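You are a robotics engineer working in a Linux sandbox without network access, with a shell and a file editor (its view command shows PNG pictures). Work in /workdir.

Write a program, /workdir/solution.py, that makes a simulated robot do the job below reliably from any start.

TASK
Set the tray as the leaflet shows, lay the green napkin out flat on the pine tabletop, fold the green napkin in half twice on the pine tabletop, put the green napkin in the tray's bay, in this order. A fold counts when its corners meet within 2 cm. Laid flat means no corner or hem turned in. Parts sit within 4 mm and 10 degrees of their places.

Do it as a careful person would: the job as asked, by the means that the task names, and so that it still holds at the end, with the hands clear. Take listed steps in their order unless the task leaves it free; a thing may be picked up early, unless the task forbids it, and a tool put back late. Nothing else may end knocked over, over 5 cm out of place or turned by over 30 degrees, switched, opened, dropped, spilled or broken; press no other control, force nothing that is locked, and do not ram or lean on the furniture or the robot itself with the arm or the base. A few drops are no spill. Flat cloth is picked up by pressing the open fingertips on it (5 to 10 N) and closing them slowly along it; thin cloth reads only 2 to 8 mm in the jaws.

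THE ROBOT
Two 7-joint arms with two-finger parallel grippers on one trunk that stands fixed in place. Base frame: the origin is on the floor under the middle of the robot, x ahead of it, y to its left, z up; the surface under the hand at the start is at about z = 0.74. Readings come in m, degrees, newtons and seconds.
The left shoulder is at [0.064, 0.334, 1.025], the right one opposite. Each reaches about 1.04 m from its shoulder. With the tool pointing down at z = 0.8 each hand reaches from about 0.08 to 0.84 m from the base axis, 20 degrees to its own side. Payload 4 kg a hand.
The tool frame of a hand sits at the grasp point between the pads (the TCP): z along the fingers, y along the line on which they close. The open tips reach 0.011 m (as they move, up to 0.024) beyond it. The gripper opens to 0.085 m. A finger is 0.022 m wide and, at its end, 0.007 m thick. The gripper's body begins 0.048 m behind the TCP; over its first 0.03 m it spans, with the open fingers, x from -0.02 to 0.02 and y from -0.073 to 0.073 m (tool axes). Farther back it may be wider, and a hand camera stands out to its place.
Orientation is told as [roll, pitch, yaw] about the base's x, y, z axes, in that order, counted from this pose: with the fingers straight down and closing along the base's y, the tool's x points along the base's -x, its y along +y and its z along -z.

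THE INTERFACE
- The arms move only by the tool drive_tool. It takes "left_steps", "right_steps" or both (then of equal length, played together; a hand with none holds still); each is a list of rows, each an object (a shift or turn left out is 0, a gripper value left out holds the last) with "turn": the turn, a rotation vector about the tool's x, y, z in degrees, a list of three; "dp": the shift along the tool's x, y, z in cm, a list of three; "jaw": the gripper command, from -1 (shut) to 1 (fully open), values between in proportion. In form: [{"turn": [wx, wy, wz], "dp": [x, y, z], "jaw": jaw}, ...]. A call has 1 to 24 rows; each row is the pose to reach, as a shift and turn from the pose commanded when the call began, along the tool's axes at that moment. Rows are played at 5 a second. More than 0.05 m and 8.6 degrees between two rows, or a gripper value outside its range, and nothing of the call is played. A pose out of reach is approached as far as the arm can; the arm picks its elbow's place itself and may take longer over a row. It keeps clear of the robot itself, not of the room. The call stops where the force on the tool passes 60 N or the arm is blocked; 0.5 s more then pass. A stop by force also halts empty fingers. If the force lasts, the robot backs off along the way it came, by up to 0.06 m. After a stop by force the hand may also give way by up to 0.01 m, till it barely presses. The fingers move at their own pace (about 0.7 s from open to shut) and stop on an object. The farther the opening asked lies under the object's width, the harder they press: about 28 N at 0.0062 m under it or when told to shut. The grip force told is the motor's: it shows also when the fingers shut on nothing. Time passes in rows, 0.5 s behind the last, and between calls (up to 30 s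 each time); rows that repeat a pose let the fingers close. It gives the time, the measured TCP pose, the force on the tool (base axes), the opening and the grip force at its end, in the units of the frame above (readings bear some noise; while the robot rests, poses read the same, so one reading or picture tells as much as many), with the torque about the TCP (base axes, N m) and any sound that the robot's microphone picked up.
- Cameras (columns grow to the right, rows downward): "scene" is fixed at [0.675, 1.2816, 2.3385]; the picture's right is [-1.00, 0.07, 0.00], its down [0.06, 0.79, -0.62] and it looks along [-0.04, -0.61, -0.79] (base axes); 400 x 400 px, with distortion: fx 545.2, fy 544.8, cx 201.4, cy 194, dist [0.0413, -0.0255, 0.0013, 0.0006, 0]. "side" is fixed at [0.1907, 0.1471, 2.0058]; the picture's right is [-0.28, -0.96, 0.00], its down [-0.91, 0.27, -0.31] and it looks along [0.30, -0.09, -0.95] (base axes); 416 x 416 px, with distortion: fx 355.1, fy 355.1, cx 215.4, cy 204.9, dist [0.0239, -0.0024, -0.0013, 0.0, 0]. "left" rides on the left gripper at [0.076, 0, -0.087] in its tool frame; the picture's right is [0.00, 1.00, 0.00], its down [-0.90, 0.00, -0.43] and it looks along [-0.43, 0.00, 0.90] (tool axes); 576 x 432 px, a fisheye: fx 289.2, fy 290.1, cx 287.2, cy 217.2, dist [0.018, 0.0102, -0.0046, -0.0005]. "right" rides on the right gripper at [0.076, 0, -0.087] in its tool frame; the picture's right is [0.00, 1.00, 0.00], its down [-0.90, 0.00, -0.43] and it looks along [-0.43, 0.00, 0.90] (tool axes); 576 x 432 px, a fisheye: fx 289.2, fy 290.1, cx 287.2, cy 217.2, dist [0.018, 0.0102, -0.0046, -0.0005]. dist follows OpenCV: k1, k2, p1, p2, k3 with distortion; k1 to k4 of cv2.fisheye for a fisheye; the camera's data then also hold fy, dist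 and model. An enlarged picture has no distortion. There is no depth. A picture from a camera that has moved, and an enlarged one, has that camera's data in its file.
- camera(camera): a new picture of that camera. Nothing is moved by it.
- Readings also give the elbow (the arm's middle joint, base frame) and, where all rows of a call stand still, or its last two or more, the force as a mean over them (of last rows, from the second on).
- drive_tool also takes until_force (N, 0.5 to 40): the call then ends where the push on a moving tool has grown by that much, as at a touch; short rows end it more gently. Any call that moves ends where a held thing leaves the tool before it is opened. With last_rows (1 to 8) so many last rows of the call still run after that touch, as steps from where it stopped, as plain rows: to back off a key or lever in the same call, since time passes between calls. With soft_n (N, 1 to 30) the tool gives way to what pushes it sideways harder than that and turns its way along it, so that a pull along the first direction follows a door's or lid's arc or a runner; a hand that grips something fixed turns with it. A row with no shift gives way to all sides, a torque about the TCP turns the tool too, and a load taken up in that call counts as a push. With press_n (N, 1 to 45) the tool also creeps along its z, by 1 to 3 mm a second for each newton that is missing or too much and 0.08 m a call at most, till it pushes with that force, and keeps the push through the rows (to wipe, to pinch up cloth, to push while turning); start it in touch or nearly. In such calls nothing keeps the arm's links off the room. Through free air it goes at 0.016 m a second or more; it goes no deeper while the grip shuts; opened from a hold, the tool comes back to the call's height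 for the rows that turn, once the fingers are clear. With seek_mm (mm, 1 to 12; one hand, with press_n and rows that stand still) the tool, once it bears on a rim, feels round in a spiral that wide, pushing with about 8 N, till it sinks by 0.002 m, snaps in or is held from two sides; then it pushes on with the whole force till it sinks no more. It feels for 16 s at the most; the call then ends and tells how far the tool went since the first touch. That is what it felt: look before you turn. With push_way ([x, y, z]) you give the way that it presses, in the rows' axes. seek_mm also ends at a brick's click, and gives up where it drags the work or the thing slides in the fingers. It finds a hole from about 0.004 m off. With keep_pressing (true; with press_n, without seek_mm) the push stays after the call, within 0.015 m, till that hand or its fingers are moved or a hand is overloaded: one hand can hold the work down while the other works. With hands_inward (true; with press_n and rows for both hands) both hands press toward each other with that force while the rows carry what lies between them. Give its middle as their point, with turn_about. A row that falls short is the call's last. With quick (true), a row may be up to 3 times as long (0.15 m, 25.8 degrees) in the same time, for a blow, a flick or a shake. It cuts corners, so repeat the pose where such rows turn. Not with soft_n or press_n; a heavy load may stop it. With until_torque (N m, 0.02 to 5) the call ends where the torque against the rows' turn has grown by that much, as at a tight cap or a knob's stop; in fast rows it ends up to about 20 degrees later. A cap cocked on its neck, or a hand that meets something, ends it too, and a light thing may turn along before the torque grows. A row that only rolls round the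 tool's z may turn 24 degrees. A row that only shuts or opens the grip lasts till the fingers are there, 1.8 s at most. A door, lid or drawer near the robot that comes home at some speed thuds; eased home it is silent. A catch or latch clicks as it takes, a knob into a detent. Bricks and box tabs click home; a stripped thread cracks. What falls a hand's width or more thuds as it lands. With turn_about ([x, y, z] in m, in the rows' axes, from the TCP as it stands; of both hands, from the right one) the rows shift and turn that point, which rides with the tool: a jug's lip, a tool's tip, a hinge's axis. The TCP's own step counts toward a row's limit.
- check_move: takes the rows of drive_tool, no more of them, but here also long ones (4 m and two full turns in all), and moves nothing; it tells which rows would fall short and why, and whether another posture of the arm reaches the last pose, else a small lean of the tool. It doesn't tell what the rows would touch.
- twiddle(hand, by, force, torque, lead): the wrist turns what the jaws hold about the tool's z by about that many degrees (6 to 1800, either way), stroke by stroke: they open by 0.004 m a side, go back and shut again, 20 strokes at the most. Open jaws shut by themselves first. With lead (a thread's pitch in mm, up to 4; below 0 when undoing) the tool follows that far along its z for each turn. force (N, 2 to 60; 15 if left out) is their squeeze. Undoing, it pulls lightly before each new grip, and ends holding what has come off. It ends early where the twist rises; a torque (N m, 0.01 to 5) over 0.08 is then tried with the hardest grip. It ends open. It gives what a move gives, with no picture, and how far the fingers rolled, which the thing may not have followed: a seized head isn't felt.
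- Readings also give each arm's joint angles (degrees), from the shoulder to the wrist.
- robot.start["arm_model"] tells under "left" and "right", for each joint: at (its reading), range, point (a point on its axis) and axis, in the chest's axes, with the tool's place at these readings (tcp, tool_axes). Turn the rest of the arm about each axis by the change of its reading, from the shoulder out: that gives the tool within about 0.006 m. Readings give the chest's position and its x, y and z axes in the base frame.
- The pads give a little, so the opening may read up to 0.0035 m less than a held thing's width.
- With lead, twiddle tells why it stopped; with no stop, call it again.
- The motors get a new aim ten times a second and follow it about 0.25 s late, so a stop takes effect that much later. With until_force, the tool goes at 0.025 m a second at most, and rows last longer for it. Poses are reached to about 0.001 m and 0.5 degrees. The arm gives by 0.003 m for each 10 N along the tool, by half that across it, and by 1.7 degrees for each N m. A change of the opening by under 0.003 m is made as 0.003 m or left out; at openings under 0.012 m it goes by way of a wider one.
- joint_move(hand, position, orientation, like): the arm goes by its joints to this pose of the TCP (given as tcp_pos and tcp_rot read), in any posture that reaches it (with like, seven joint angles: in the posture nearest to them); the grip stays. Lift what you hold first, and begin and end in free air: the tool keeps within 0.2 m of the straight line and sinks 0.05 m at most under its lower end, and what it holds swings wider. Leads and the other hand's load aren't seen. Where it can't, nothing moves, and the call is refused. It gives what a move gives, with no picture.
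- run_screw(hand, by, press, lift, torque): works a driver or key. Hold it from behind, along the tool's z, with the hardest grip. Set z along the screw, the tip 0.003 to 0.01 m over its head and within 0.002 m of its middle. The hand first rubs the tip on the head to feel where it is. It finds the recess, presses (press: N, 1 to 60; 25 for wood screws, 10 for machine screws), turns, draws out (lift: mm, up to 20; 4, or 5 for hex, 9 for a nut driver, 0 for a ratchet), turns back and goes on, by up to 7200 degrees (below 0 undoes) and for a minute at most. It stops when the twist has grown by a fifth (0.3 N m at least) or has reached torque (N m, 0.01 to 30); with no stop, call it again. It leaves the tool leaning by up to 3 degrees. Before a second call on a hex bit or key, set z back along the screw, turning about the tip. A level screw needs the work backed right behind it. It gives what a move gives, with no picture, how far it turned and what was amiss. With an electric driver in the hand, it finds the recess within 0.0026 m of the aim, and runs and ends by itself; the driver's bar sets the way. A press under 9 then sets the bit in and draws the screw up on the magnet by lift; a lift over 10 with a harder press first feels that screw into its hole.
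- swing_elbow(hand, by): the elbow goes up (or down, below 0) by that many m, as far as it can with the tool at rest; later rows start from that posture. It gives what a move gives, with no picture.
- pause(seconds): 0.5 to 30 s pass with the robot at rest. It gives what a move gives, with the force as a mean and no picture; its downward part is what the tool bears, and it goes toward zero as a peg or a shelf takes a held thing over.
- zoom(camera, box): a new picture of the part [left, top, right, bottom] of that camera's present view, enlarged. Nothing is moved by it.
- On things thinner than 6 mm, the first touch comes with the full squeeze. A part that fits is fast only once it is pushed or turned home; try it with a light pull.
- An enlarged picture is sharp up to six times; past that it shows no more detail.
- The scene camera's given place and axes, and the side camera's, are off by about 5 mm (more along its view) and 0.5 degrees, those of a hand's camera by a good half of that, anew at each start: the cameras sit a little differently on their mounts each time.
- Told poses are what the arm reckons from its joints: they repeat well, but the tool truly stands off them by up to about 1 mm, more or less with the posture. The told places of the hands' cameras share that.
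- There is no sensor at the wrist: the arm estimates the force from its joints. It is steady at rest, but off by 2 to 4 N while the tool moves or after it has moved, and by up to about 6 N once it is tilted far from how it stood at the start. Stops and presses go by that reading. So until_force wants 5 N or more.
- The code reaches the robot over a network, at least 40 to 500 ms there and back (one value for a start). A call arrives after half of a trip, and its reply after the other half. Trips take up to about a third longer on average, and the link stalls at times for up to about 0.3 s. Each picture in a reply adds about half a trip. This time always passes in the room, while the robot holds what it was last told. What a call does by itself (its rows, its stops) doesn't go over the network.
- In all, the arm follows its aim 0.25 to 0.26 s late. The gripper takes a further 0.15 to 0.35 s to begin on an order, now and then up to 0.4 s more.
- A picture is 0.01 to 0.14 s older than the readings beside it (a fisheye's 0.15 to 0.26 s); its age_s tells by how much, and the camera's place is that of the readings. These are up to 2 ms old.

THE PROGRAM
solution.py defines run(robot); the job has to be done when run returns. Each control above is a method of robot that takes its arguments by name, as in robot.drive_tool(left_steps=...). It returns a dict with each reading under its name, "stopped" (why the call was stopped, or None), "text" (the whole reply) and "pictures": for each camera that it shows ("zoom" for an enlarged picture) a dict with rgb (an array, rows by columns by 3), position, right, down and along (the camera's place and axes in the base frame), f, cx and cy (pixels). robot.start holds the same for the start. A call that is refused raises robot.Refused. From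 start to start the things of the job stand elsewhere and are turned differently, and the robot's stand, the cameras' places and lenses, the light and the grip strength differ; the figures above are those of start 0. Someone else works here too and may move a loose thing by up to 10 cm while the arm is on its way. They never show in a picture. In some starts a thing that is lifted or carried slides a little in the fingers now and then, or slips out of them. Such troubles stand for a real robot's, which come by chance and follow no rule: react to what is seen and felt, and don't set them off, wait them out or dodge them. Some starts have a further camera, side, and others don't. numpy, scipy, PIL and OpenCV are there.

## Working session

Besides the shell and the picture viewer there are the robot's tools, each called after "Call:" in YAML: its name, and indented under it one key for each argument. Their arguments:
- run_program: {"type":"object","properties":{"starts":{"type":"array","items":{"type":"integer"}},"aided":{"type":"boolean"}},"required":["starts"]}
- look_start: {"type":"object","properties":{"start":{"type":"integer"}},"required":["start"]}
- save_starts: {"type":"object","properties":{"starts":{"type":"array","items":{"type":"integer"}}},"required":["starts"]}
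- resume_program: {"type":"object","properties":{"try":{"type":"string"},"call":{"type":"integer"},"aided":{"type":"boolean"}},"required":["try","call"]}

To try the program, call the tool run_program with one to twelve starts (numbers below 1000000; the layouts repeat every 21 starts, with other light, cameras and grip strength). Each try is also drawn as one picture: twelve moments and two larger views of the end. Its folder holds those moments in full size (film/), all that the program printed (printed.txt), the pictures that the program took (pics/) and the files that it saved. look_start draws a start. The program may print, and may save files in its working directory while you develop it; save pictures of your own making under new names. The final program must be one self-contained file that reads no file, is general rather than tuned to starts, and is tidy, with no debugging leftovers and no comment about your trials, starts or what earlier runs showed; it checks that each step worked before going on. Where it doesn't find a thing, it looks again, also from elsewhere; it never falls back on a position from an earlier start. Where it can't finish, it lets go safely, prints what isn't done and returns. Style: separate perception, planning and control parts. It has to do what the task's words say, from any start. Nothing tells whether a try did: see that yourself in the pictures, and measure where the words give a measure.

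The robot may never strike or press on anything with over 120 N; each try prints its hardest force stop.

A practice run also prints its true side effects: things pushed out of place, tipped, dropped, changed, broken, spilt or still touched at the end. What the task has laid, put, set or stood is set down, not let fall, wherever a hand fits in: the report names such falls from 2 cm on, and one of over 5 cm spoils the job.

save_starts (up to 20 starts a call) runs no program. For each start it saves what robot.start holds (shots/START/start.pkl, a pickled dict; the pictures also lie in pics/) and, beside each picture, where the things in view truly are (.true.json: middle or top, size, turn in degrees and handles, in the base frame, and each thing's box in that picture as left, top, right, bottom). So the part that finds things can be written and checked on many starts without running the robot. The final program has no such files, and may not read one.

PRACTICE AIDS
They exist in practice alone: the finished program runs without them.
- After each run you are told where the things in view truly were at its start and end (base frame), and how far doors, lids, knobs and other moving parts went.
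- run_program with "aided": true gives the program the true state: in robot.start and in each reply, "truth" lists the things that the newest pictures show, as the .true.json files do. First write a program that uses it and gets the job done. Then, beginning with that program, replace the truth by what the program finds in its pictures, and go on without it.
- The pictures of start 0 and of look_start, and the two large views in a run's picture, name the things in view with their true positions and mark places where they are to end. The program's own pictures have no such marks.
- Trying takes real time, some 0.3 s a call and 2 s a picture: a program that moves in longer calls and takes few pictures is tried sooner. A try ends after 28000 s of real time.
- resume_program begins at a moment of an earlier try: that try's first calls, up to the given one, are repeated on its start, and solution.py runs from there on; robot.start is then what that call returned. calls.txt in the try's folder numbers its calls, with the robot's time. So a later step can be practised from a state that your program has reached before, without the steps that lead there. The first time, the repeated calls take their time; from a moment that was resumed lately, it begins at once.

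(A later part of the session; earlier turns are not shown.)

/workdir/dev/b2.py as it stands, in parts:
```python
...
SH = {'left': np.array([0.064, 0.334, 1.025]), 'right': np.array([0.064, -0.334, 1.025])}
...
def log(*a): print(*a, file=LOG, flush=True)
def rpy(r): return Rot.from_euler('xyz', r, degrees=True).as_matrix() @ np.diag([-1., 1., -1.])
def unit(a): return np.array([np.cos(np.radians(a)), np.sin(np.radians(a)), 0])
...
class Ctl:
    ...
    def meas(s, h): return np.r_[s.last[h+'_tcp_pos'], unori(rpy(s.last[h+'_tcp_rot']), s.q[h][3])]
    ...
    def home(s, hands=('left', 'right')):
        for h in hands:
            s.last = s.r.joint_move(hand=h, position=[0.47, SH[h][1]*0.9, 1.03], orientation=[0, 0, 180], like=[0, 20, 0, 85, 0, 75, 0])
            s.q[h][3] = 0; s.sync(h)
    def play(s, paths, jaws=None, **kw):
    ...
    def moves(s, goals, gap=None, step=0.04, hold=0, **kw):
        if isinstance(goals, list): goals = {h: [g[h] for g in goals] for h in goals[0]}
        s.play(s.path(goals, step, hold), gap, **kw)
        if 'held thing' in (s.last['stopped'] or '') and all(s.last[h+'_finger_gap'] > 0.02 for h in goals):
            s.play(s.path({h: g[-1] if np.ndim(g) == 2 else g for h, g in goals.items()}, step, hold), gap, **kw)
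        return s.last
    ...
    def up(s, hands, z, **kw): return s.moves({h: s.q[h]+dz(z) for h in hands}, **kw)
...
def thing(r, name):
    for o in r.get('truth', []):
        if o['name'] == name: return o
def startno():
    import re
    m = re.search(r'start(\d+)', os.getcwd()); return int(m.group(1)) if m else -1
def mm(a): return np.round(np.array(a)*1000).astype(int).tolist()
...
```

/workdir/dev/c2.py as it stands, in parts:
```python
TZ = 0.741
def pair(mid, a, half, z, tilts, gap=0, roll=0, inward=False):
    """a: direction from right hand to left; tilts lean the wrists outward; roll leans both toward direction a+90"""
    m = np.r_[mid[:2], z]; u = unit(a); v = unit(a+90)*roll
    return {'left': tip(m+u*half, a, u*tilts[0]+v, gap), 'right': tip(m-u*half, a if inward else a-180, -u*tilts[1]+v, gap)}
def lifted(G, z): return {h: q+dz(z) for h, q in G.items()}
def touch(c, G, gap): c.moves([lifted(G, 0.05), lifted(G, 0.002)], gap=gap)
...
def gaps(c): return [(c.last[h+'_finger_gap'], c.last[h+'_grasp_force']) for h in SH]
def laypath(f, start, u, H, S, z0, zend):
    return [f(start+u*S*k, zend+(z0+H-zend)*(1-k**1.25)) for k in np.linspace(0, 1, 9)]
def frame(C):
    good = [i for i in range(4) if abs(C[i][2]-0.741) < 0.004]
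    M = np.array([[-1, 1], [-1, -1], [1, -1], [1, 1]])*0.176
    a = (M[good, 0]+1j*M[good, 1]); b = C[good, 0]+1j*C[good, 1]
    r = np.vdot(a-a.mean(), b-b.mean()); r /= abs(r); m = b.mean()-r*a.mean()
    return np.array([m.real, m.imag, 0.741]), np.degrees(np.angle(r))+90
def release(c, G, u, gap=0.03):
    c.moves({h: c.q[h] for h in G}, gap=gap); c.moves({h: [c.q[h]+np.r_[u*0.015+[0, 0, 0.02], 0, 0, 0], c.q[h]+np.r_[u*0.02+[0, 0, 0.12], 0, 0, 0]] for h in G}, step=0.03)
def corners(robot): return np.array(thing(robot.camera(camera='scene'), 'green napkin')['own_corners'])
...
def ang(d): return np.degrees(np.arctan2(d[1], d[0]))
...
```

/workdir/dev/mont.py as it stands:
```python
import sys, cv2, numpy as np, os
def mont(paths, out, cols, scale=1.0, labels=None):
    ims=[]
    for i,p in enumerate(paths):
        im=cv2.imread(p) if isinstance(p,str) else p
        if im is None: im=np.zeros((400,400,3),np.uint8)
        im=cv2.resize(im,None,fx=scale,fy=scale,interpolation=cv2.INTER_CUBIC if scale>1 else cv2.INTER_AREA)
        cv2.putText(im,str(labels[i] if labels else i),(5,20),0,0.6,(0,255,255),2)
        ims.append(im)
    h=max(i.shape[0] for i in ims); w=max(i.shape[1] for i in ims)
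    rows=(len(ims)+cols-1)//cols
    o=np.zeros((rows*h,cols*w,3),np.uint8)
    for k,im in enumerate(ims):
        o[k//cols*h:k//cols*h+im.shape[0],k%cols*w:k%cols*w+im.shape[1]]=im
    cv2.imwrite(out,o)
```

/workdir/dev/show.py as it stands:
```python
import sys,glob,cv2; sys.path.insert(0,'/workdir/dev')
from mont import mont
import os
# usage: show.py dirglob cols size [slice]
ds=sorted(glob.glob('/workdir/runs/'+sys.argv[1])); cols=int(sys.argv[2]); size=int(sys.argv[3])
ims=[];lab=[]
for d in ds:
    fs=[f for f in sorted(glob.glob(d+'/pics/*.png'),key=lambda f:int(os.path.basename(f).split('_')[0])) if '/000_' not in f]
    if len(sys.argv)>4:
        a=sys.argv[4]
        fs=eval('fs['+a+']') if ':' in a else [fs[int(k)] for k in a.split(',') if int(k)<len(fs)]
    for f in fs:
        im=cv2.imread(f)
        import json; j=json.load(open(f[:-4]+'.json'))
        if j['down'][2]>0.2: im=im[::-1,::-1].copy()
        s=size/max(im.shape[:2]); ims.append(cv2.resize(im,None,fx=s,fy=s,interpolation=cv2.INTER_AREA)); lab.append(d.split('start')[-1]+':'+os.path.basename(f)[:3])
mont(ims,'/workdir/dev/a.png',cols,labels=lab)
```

Call:
run_program:
  starts: [2,33,52,82,92,108]
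  aided: true

```text
start 2: the program ran to its end; ended at 122 s after 42 calls; force stops 0; side effects: gt napkin is still touched; picture: runs/018_start2/film.png
truly, at the start (base frame, m): copper cup middle [0.647, -0.184, 0.76], turned 45.0 degrees; copper cup middle [0.679, -0.368, 0.76], turned 62.0 degrees; salt shaker middle [0.57, -0.277, 0.769], turned -19.0 degrees; pepper shaker middle [0.683, -0.275, 0.769], turned 87.0 degrees; mini white pumpkin middle [0.494, -0.308, 0.76], turned -145.0 degrees; mini orange pumpkin middle [0.513, -0.183, 0.761], turned -105.0 degrees; thanks card middle [0.868, -0.248, 0.776], turned -101.0 degrees; votive candle middle [0.728, -0.221, 0.774], turned -90.0 degrees; votive candle middle [0.491, -0.39, 0.774], turned -114.0 degrees; green napkin middle [0.645, 0.318, 0.74], its own corners [[0.477, 0.512, 0.741], [0.455, 0.16, 0.741], [0.805, 0.132, 0.741], [0.827, 0.484, 0.741]], 100% lying open; pine tabletop top [0.74, 0.15, 0.74], turned -90.0 degrees; tray's bay top [0.584, -0.02, 0.748], turned -90.0 degrees; guest tray middle [0.645, -0.02, 0.753], turned -90.0 degrees
truly, at the end (base frame, m): copper cup middle [0.647, -0.184, 0.76], turned 45.0 degrees; copper cup middle [0.679, -0.368, 0.76], turned 62.0 degrees; salt shaker middle [0.57, -0.277, 0.769], turned -19.0 degrees; pepper shaker middle [0.683, -0.275, 0.769], turned 87.0 degrees; mini white pumpkin middle [0.494, -0.308, 0.76], turned -145.0 degrees; mini orange pumpkin middle [0.513, -0.183, 0.761], turned -105.0 degrees; thanks card middle [0.868, -0.248, 0.776], turned -101.0 degrees; votive candle middle [0.728, -0.221, 0.774], turned -90.0 degrees; votive candle middle [0.491, -0.39, 0.774], turned -114.0 degrees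; green napkin middle [0.551, -0.005, 0.761], its own corners [[0.629, 0.088, 0.751], [0.636, 0.045, 0.753], [0.62, 0.076, 0.751], [0.615, 0.088, 0.749]], 23% lying open; pine tabletop top [0.74, 0.15, 0.74], turned -90.0 degrees; tray's bay top [0.584, -0.018, 0.748], turned -90.0 degrees; guest tray middle [0.645, -0.018, 0.753], turned -90.0 degrees; card block middle [0.868, -0.248, 0.748], turned -101.0 degrees; tray leaflet middle [0.949, 0.1, 0.873], turned -90.0 degrees

start 33: the program ran to its end; ended at 143 s after 49 calls; force stops 0; side effects: none; picture: runs/018_start33/film.png
truly, at the start (base frame, m): copper cup middle [0.52, -0.454, 0.76], turned -143.0 degrees; copper cup middle [0.72, -0.371, 0.76], turned -10.0 degrees; salt shaker middle [0.535, -0.534, 0.769], turned 126.0 degrees; pepper shaker middle [0.333, -0.546, 0.769], turned -28.0 degrees; mini white pumpkin middle [0.335, -0.467, 0.76], turned 98.0 degrees; mini orange pumpkin middle [0.428, -0.431, 0.761], turned -106.0 degrees; thanks card middle [0.657, -0.466, 0.776], turned -90.0 degrees; votive candle middle [0.443, -0.577, 0.774], turned 81.0 degrees; votive candle middle [0.351, -0.399, 0.774], turned 75.0 degrees; green napkin middle [0.473, 0.181, 0.74], its own corners [[0.312, 0.381, 0.741], [0.277, 0.03, 0.741], [0.625, -0.012, 0.741], [0.661, 0.339, 0.741]], 100% lying open; pine tabletop top [0.59, -0.05, 0.74], turned -90.0 degrees; tray's bay top [0.434, -0.22, 0.748], turned -90.0 degrees; card block middle [0.657, -0.466, 0.748], turned -90.0 degrees; guest tray middle [0.495, -0.22, 0.753], turned -90.0 degrees
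truly, at the end (base frame, m): copper cup middle [0.52, -0.454, 0.76], turned -143.0 degrees; copper cup middle [0.72, -0.371, 0.76], turned -10.0 degrees; salt shaker middle [0.535, -0.534, 0.769], turned 126.0 degrees; pepper shaker middle [0.333, -0.546, 0.769], turned -28.0 degrees; mini white pumpkin middle [0.335, -0.467, 0.76], turned 98.0 degrees; mini orange pumpkin middle [0.428, -0.431, 0.761], turned -106.0 degrees; thanks card middle [0.657, -0.466, 0.776], turned -90.0 degrees; votive candle middle [0.443, -0.577, 0.774], turned 81.0 degrees; votive candle middle [0.351, -0.399, 0.774], turned 75.0 degrees; green napkin middle [0.425, -0.082, 0.763], its own corners [[0.328, -0.087, 0.741], [0.478, -0.106, 0.767], [0.493, -0.157, 0.749], [0.463, 0.079, 0.741]], 30% lying open; pine tabletop top [0.59, -0.05, 0.74], turned -90.0 degrees; tray's bay top [0.434, -0.22, 0.748], turned -90.0 degrees; card block middle [0.657, -0.466, 0.748], turned -90.0 degrees; guest tray middle [0.495, -0.22, 0.753], turned -90.0 degrees; tray leaflet middle [0.799, -0.1, 0.873], turned -90.0 degrees

start 52: the program ran to its end; ended at 167 s after 50 calls; force stops 0; side effects: gt napkin is still touched; picture: runs/018_start52/film.png
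truly, at the start (base frame, m): copper cup middle [0.397, -0.332, 0.76], turned 167.0 degrees; copper cup middle [0.792, -0.293, 0.76], turned 160.0 degrees; salt shaker middle [0.331, -0.376, 0.769], turned 50.0 degrees; pepper shaker middle [0.354, -0.221, 0.769], turned -115.0 degrees; mini white pumpkin middle [0.669, -0.36, 0.76], turned -26.0 degrees; mini orange pumpkin middle [0.487, -0.212, 0.761], turned -82.0 degrees; thanks card middle [0.692, -0.256, 0.776], turned -82.0 degrees; votive candle middle [0.567, -0.215, 0.774], turned -94.0 degrees; votive candle middle [0.424, -0.267, 0.774], turned -180.0 degrees; green napkin middle [0.455, 0.392, 0.74], its own corners [[0.33, 0.617, 0.741], [0.246, 0.276, 0.719], [0.573, 0.177, 0.741], [0.667, 0.518, 0.741]], 100% lying open; pine tabletop top [0.59, 0.15, 0.74], turned -90.0 degrees; tray's bay top [0.434, -0.02, 0.748], turned -90.0 degrees; guest tray middle [0.495, -0.02, 0.753], turned -90.0 degrees; card block middle [0.692, -0.256, 0.748], turned -82.0 degrees; tray leaflet middle [0.793, 0.101, 0.873], turned -91.0 degrees
truly, at the end (base frame, m): copper cup middle [0.397, -0.332, 0.76], turned 167.0 degrees; copper cup middle [0.792, -0.293, 0.76], turned 160.0 degrees; salt shaker middle [0.331, -0.376, 0.769], turned 50.0 degrees; pepper shaker middle [0.354, -0.221, 0.769], turned -115.0 degrees; mini white pumpkin middle [0.669, -0.36, 0.76], turned -26.0 degrees; mini orange pumpkin middle [0.487, -0.212, 0.761], turned -82.0 degrees; thanks card middle [0.692, -0.256, 0.776], turned -82.0 degrees; votive candle middle [0.567, -0.215, 0.774], turned -94.0 degrees; votive candle middle [0.424, -0.267, 0.774], turned -180.0 degrees; green napkin middle [0.477, -0.012, 0.808], its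 own corners [[0.537, 0.033, 0.749], [0.521, 0.055, 0.749], [0.526, 0.083, 0.81], [0.502, 0.044, 0.749]], 11% lying open; pine tabletop top [0.59, 0.15, 0.74], turned -90.0 degrees; tray's bay top [0.434, -0.02, 0.748], turned -90.0 degrees; guest tray middle [0.495, -0.02, 0.753], turned -90.0 degrees; card block middle [0.692, -0.256, 0.748], turned -82.0 degrees; tray leaflet middle [0.793, 0.101, 0.873], turned -91.0 degrees

start 82: the program ran to its end; ended at 131 s after 46 calls; force stops 0; side effects: none; picture: runs/018_start82/film.png
truly, at the start (base frame, m): copper cup middle [0.791, -0.226, 0.76], turned 154.0 degrees; copper cup middle [0.557, -0.357, 0.76], turned -96.0 degrees; salt shaker middle [0.382, -0.438, 0.769], turned -52.0 degrees; pepper shaker middle [0.405, -0.257, 0.769], turned 165.0 degrees; mini white pumpkin middle [0.456, -0.379, 0.76], turned -69.0 degrees; mini orange pumpkin middle [0.474, -0.301, 0.761], turned -79.0 degrees; thanks card middle [0.688, -0.255, 0.776], turned -51.0 degrees; votive candle middle [0.389, -0.314, 0.774], turned -90.0 degrees; votive candle middle [0.75, -0.395, 0.774], turned -143.0 degrees; green napkin middle [0.547, 0.24, 0.741], its own corners [[0.432, 0.469, 0.741], [0.324, 0.133, 0.741], [0.654, 0.045, 0.777], [0.764, 0.355, 0.741]], 100% lying open; pine tabletop top [0.64, 0.1, 0.74], turned -90.0 degrees; tray's bay top [0.484, -0.07, 0.748], turned -90.0 degrees; guest tray middle [0.545, -0.07, 0.753], turned -90.0 degrees; card block middle [0.688, -0.255, 0.748], turned -51.0 degrees
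truly, at the end (base frame, m): copper cup middle [0.791, -0.226, 0.76], turned 154.0 degrees; copper cup middle [0.557, -0.357, 0.76], turned -96.0 degrees; salt shaker middle [0.382, -0.438, 0.769], turned -52.0 degrees; pepper shaker middle [0.405, -0.257, 0.769], turned 165.0 degrees; mini white pumpkin middle [0.456, -0.379, 0.76], turned -69.0 degrees; mini orange pumpkin middle [0.474, -0.301, 0.761], turned -79.0 degrees; thanks card middle [0.688, -0.255, 0.776], turned -51.0 degrees; votive candle middle [0.389, -0.314, 0.774], turned -90.0 degrees; votive candle middle [0.75, -0.395, 0.774], turned -143.0 degrees; green napkin middle [0.452, -0.069, 0.754], its own corners [[0.547, -0.018, 0.75], [0.534, 0.003, 0.754], [0.516, 0.036, 0.749], [0.506, -0.033, 0.748]], 26% lying open; pine tabletop top [0.64, 0.1, 0.74], turned -90.0 degrees; tray's bay top [0.482, -0.07, 0.748], turned -90.0 degrees; card block middle [0.688, -0.255, 0.748], turned -51.0 degrees; guest tray middle [0.543, -0.07, 0.753], turned -90.0 degrees; tray leaflet middle [0.842, 0.037, 0.873], turned -91.0 degrees

start 92: the program ran to its end; ended at 0 s after 0 calls; force stops 0; side effects: none; picture: runs/018_start92/film.png
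truly, at the start (base frame, m): copper cup middle [0.456, -0.463, 0.76], turned 3.0 degrees; copper cup middle [0.443, -0.585, 0.76], turned 118.0 degrees; salt shaker middle [0.392, -0.513, 0.769], turned -170.0 degrees; pepper shaker middle [0.395, -0.378, 0.769], turned 76.0 degrees; mini white pumpkin middle [0.674, -0.585, 0.76], turned -112.0 degrees; mini orange pumpkin middle [0.477, -0.396, 0.761], turned -92.0 degrees; thanks card middle [0.758, -0.47, 0.776], turned -112.0 degrees; votive candle middle [0.84, -0.532, 0.774], turned 131.0 degrees; votive candle middle [0.58, -0.418, 0.774], turned -136.0 degrees; green napkin middle [0.551, 0.112, 0.74], its own corners [[0.465, 0.354, 0.741], [0.347, 0.034, 0.695], [0.631, -0.104, 0.763], [0.778, 0.198, 0.741]], 100% lying open; pine tabletop top [0.69, -0.05, 0.74], turned -90.0 degrees; tray's bay top [0.534, -0.22, 0.748], turned -90.0 degrees
truly, at the end (base frame, m): copper cup middle [0.456, -0.463, 0.76], turned 3.0 degrees; copper cup middle [0.443, -0.585, 0.76], turned 118.0 degrees; salt shaker middle [0.392, -0.513, 0.769], turned -170.0 degrees; pepper shaker middle [0.395, -0.378, 0.769], turned 76.0 degrees; mini white pumpkin middle [0.674, -0.585, 0.76], turned -112.0 degrees; mini orange pumpkin middle [0.477, -0.396, 0.761], turned -92.0 degrees; thanks card middle [0.758, -0.47, 0.776], turned -112.0 degrees; votive candle middle [0.84, -0.532, 0.774], turned 131.0 degrees; votive candle middle [0.58, -0.418, 0.774], turned -136.0 degrees; green napkin middle [0.551, 0.112, 0.74], its own corners [[0.465, 0.354, 0.741], [0.347, 0.034, 0.695], [0.631, -0.104, 0.763], [0.778, 0.198, 0.741]], 100% lying open; pine tabletop top [0.69, -0.05, 0.74], turned -90.0 degrees; tray's bay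 top [0.534, -0.22, 0.748], turned -90.0 degrees

start 108: the program ran to its end; ended at 151 s after 49 calls; force stops 0; side effects: none; picture: runs/018_start108/film.png
truly, at the start (base frame, m): copper cup middle [0.64, -0.374, 0.76], turned 73.0 degrees; copper cup middle [0.725, -0.388, 0.76], turned -166.0 degrees; salt shaker middle [0.552, -0.313, 0.769], turned 109.0 degrees; pepper shaker middle [0.511, -0.373, 0.769], turned -161.0 degrees; mini white pumpkin middle [0.642, -0.237, 0.76], turned 88.0 degrees; mini orange pumpkin middle [0.547, -0.222, 0.761], turned -93.0 degrees; thanks card middle [0.737, -0.262, 0.776], turned -110.0 degrees; votive candle middle [0.476, -0.278, 0.774], turned -119.0 degrees; votive candle middle [0.967, -0.247, 0.774], turned -9.0 degrees; green napkin middle [0.589, 0.268, 0.74], its own corners [[0.392, 0.416, 0.713], [0.443, 0.069, 0.741], [0.789, 0.125, 0.741], [0.726, 0.473, 0.741]], 100% lying open; pine tabletop top [0.74, 0.1, 0.74], turned -90.0 degrees; tray's bay top [0.584, -0.07, 0.748], turned -90.0 degrees; guest tray middle [0.645, -0.07, 0.753], turned -90.0 degrees; card block middle [0.737, -0.262, 0.748], turned -110.0 degrees
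truly, at the end (base frame, m): copper cup middle [0.64, -0.374, 0.76], turned 73.0 degrees; copper cup middle [0.725, -0.388, 0.76], turned -166.0 degrees; salt shaker middle [0.552, -0.313, 0.769], turned 109.0 degrees; pepper shaker middle [0.511, -0.373, 0.769], turned -161.0 degrees; mini white pumpkin middle [0.642, -0.237, 0.76], turned 88.0 degrees; mini orange pumpkin middle [0.547, -0.222, 0.761], turned -93.0 degrees; thanks card middle [0.737, -0.262, 0.776], turned -110.0 degrees; votive candle middle [0.476, -0.278, 0.774], turned -119.0 degrees; votive candle middle [0.967, -0.247, 0.774], turned -9.0 degrees; green napkin middle [0.57, -0.085, 0.763], its own corners [[0.662, -0.044, 0.749], [0.654, -0.034, 0.755], [0.628, 0.015, 0.749], [0.68, -0.07, 0.749]], 23% lying open; pine tabletop top [0.74, 0.1, 0.74], turned -90.0 degrees; tray's bay top [0.584, -0.068, 0.748], turned -90.0 degrees; card block middle [0.737, -0.262, 0.748], turned -110.0 degrees; guest tray middle [0.645, -0.069, 0.753], turned -90.0 degrees; tray leaflet middle [0.943, 0.053, 0.873], turned -89.0 degrees
```

```bash
cd /workdir; for d in runs/018_*; do cat $d/log.txt | cut -c1-170; done; python3 dev/show.py '018_*' 8 235 3:7
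```

```text
start 108 0.08 (30, 30)
p1 [[32, 28], [32, 28]]
ERR1 [7, -13] [1, -14]
TWIST [14, 6] [13, 1]
p2 [[40, 40], [32, 28]]
lifted ([[704, 277, 745], [712, 275, 756], [717, 265, 752], [706, 289, 765]], 0.931, 0.07)
fold2 ([[658, 281, 741], [655, 280, 742], [663, 289, 742], [638, 294, 741]], 0.77, 0.27)
ERR2 26 hem-spine -138 86
p3 [[108, 60], [108, 60], [108, 40], [108, 40], [108, 40], [108, 40], [108, 36]]
lifted ([[551, 230, 753], [552, 235, 762], [539, 275, 779], [588, 216, 741]], 0.906, 0.09)
bay ([[662, -44, 749], [654, -34, 755], [628, 15, 749], [680, -70, 749]], 0.791, 0.23)
ERR3 100
start 2 0.045 (10, 20)
p1 [[42, 27], [30, 27]]
ERR1 [4, -7] [2, -8]
TWIST [9, 3] [8, 2]
p2 [[42, 46], [30, 34]]
lifted ([[701, 330, 751], [716, 324, 751], [722, 350, 777], [699, 329, 766]], 0.932, 0.08)
fold2 ([[660, 323, 741], [662, 326, 743], [649, 353, 741], [637, 319, 740]], 0.786, 0.27)
ERR2 36 hem-spine -137 80
p3 [[61, 23], [61, 23], [46, 23], [46, 23]]
lifted ([[503, 356, 779], [536, 314, 775], [532, 334, 787], [501, 354, 787]], 0.938, 0.09)
short right [  0.497  -0.103   0.785 -90.    -10.    -42.   ] [  0.5    -0.094   0.797 -87.712  -9.766 -41.26 ] 0.39 stopped in row 15 (right hand): the arm was blocked (
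, in play
    if not s.ok: raise RuntimeError('short')
                 ^^^^^^^^^^^^^^^^^^^^^^^^^^^
RuntimeError: short

start 33 0.06 (10, 20)
p1 [[64, 24], [64, 24], [0, 24], [0, 24]]
ERR1 [292, 40] [-47, -18]
TWIST [182, 264] [17, -39]
p2 [[35, 0], [32, 0]]
lifted ([[403, 35, 741], [592, 118, 773], [586, 82, 793], [542, 292, 741]], 0.914, 0.34)
fold2 ([[394, 33, 741], [496, 175, 771], [493, 125, 755], [537, 284, 741]], 0.788, 0.27)
ERR2 289 hem-spine -115 104
p3 [[51, 0], [51, 0], [24, 0], [24, 0]]
lifted ([[346, 29, 741], [426, 171, 773], [413, 116, 781], [516, 239, 742]], 0.907, 0.2)
bay ([[328, -87, 741], [478, -106, 767], [493, -157, 749], [463, 79, 741]], 0.813, 0.3)
ERR3 238
start 52 0.08 (10, 20)
p1 [[29, 36], [16, 29]]
ERR1 [-26, 10] [10, 8]
TWIST [-14, -24] [-8, 15]
p2 [[65, 92], [65, 92], [56, 56], [32, 65], [32, 56], [32, 68], [29, 32]]
lifted ([[516, 314, 741], [563, 333, 748], [563, 343, 766], [544, 335, 764]], 0.928, 0.07)
fold2 ([[538, 313, 741], [514, 332, 743], [498, 348, 741], [494, 333, 741]], 0.765, 0.28)
ERR2 53 hem-spine -146 82
p3 [[112, 65], [112, 65], [72, 40], [76, 40], [79, 40], [88, 40], [88, 36]]
lifted ([[406, 308, 756], [427, 320, 786], [448, 351, 851], [400, 317, 787]], 0.909, 0.09)
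short left [  0.382   0.063   0.785  90.    -10.     42.   ] [  0.47    0.066   0.842  89.926 -10.074  41.89 ] 0.364 stopped in row 7 (right hand): the arm was blocked (u
short right [  0.382  -0.103   0.785 -90.    -10.    -42.   ] [  0.465  -0.1     0.845 -88.687  -9.821 -40.327] 0.358 stopped in row 7 (right hand): the arm was blocked (
, in play
    if not s.ok: raise RuntimeError('short')
                 ^^^^^^^^^^^^^^^^^^^^^^^^^^^
RuntimeError: short

start 82 0.045 (30, 30)
p1 [[20, 40], [20, 20]]
ERR1 [12, -12] [11, -12]
TWIST [14, 11] [13, 10]
p2 [[44, 35], [40, 35]]
lifted ([[603, 283, 750], [623, 293, 771], [650, 300, 769], [597, 299, 765]], 0.93, 0.07)
fold2 ([[557, 288, 741], [548, 292, 741], [559, 303, 741], [534, 307, 742]], 0.767, 0.27)
ERR2 30 hem-spine -135 97
p3 [[84, 53], [84, 53], [29, 48], [29, 48]]
lifted ([[414, 254, 752], [414, 271, 769], [419, 294, 781], [420, 252, 741]], 0.927, 0.07)
bay ([[547, -18, 750], [534, 3, 754], [516, 36, 749], [506, -33, 748]], 0.783, 0.26)
ERR3 70
                           ~~~~~~~~~~~~~~~~~~~~~~~~~~~~~~~~^^^^^^^^^^
TypeError: 'NoneType' object is not subscriptable
```

View /workdir/dev/a.png

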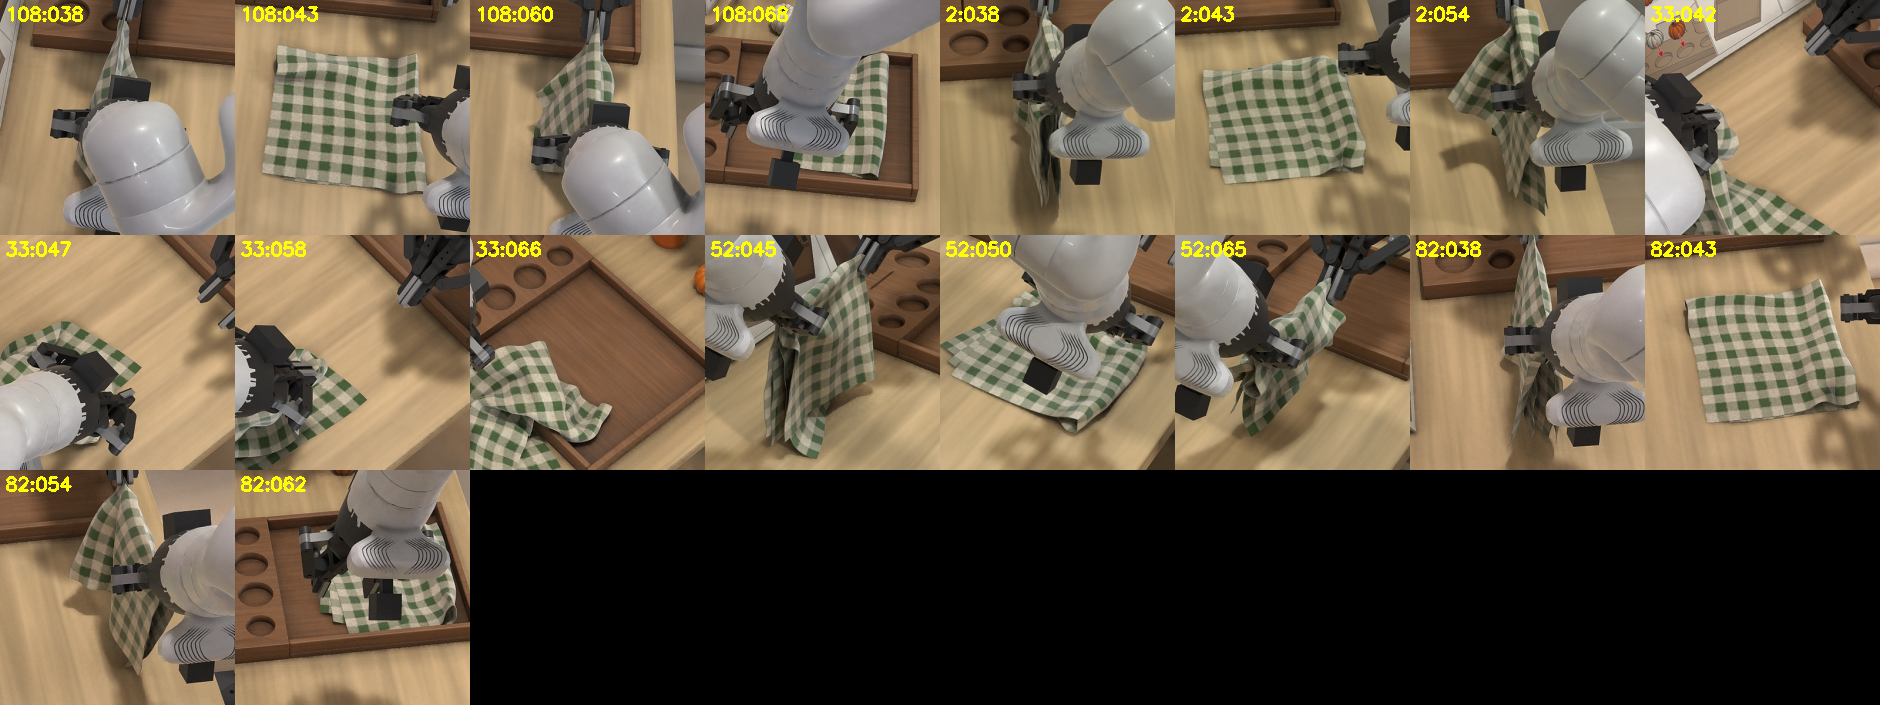

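```bash
cd /workdir
cat >> dev/c2.py <<'EOF'
def trayc(r):
    o = thing(r, 'guest tray')
    return np.array(o['centre']) if o else np.array(thing(r, "tray's bay").get('top', thing(r, "tray's bay").get('centre')))+[0.061, 0, 0.005]
def rolls(c): return [round(float(np.degrees(np.arcsin(rpy(c.last[h+'_tcp_rot'])[2, 1]))), 1) for h in SH]
def drag(c, G, ways, g=0.06, press=6):
    c.moves([lifted(G, 0.05), lifted(G, 0.002)], gap=g)
    c.play({h: [c.q[h]]*3 for h in G}, press_n=press)
    for E in ways:
        for h in E: E[h][2] = c.q[h][2]
    c.moves(ways, step=0.018, press_n=press); c.up(G, 0.05)
EOF
python3 -c "
import json,glob
j=json.load(open(glob.glob('shots/8/pics/*scene.true.json')[0])); print([o for o in (j if isinstance(j,list) else j['things']) if 'bay' in o['name']])"
cat > dev/m.py <<'EOF'
def main(robot):
    c = Ctl(robot); v = startno(); var = v//21
    C = np.array(thing(robot.start, 'green napkin')['own_corners']); t = trayc(robot.start)
    log('start', v); c.home()
    m, a = frame(C); goal = np.array([t[0]-0.01, t[1]+0.325, TZ]); t0 = (5, 20)
    G = pair(m, a, 0.13, TZ, t0, 0.06); c.moves(lifted(G, 0.12), gap=0.06)
    drag(c, G, [pair(goal, 90, 0.13, TZ, t0, 0.06)])
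    V = [(10, 10, 0.06), (10, 20, 0.06), (35, 10, 0.06), (35, 20, 0.08), (22, 16, 0.08)]
    def err(C, a): n = unit(a-90); w = unit(a); return mm([((C[3]+C[0])/2-c.meas('left')[:3])@n, ((C[2]+C[1])/2-c.meas('right')[:3])@n]), mm([(C[3]-C[0])@w, (C[2]-C[1])@w])
    for k in range(5):
        ti, pr, g = V[(k+var) % 5]; tl = (ti, max(ti, 15))
        C = corners(robot); A, B = (C[0]+C[3])/2, (C[1]+C[2])/2; m = (A+B)/2; a = ang(A-B); hs = np.linalg.norm(A-B)/2-0.018
        G = pair(m, a, hs, TZ, tl, g)
        touch(c, G, g); r0 = rolls(c); e0 = err(C, a)
        js = [g]*3+list(np.arange(g-0.006, 0.008, -0.006))+[0]*4
        c.play({h: [c.q[h]]*len(js) for h in G}, js, press_n=pr); r1 = rolls(c); st = c.last['stopped']
        if st: js = [j for j in js if j < max(x[0] for x in gaps(c))-0.002]+[0]; c.play({h: [c.q[h]]*len(js) for h in G}, js, press_n=pr)
        g1 = [x[0] for x in gaps(c)]
        c.up(G, 0.03, step=0.008); g2 = [x[0] for x in gaps(c)]; D = corners(robot); e1 = err(D, a)
        log((ti, pr, g), 'len', mm([np.linalg.norm(C[3]-C[0]), np.linalg.norm(C[2]-C[1])]), 'roll', r0, r1, 'gap', mm(np.array([g1, g2])*10), 'd', e1[0], 'lat', e0[1], e1[1], 'S' if st else '')
        if k == 4: break
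        c.up(G, -0.022, step=0.012); c.moves({h: c.q[h] for h in G}, gap=0.04); c.up(G, 0.05)
        s = -1 if k % 2 == 0 else 1; n = unit(a-90)*s
        hem = (D[0]+D[1])/2 if s < 0 else (D[2]+D[3])/2; short = 0.352-np.linalg.norm(D[0]+D[1]-D[2]-D[3])/2
        p = hem-n*0.05; G = pair(p, a, 0.12, TZ, t0, 0.04)
        drag(c, G, [pair(p+n*min(short+0.012, 0.14 if s < 0 else 0.08), a, 0.12, TZ, t0, 0.04), pair(goal+unit(0)*s*0.126, 90, 0.12, TZ, t0, 0.04)], 0.04) if s < 0 else \
        drag(c, G, [pair(p-n*0.06, a, 0.12, TZ, t0, 0.04), pair(p+n*(short-0.05), a, 0.12, TZ, t0, 0.04), pair(goal+unit(0)*s*0.126, 90, 0.12, TZ, t0, 0.04)], 0.04)
    u = -unit(0); L = 0.178-g/2
    f = lambda p, z, r=0: pair(p, 90, hs+0.001, z, tl, roll=r)
    st = np.array([t[0]+0.06, t[1]+0.325, 0])
    c.moves([pair(m, a, hs+0.001, TZ+L+0.02, tl), f(st, TZ+L+0.02)], step=0.022, hold=2)
    C = corners(robot); log('hang', mm(C[3]-C[0]), mm(C[2]-C[1]))
    c.moves(laypath(f, st, u, L+0.012, 0.19, TZ, 0.748), step=0.018)
    C = corners(robot); log('laid', mm(C[3]-C[0]), mm(C[2]-C[1]))
    release(c, G, u)
    C = corners(robot); log('ERR1', mm(C[3]-C[0])[:2], mm(C[2]-C[1])[:2])
EOF
cat dev/b2.py dev/c2.py dev/m.py > solution.py
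```

```text
[{'name': "tray's bay", 'top': [0.534, -0.22, 0.748], 'size': [0.212, 0.22], 'yaw': -90.0}]
```

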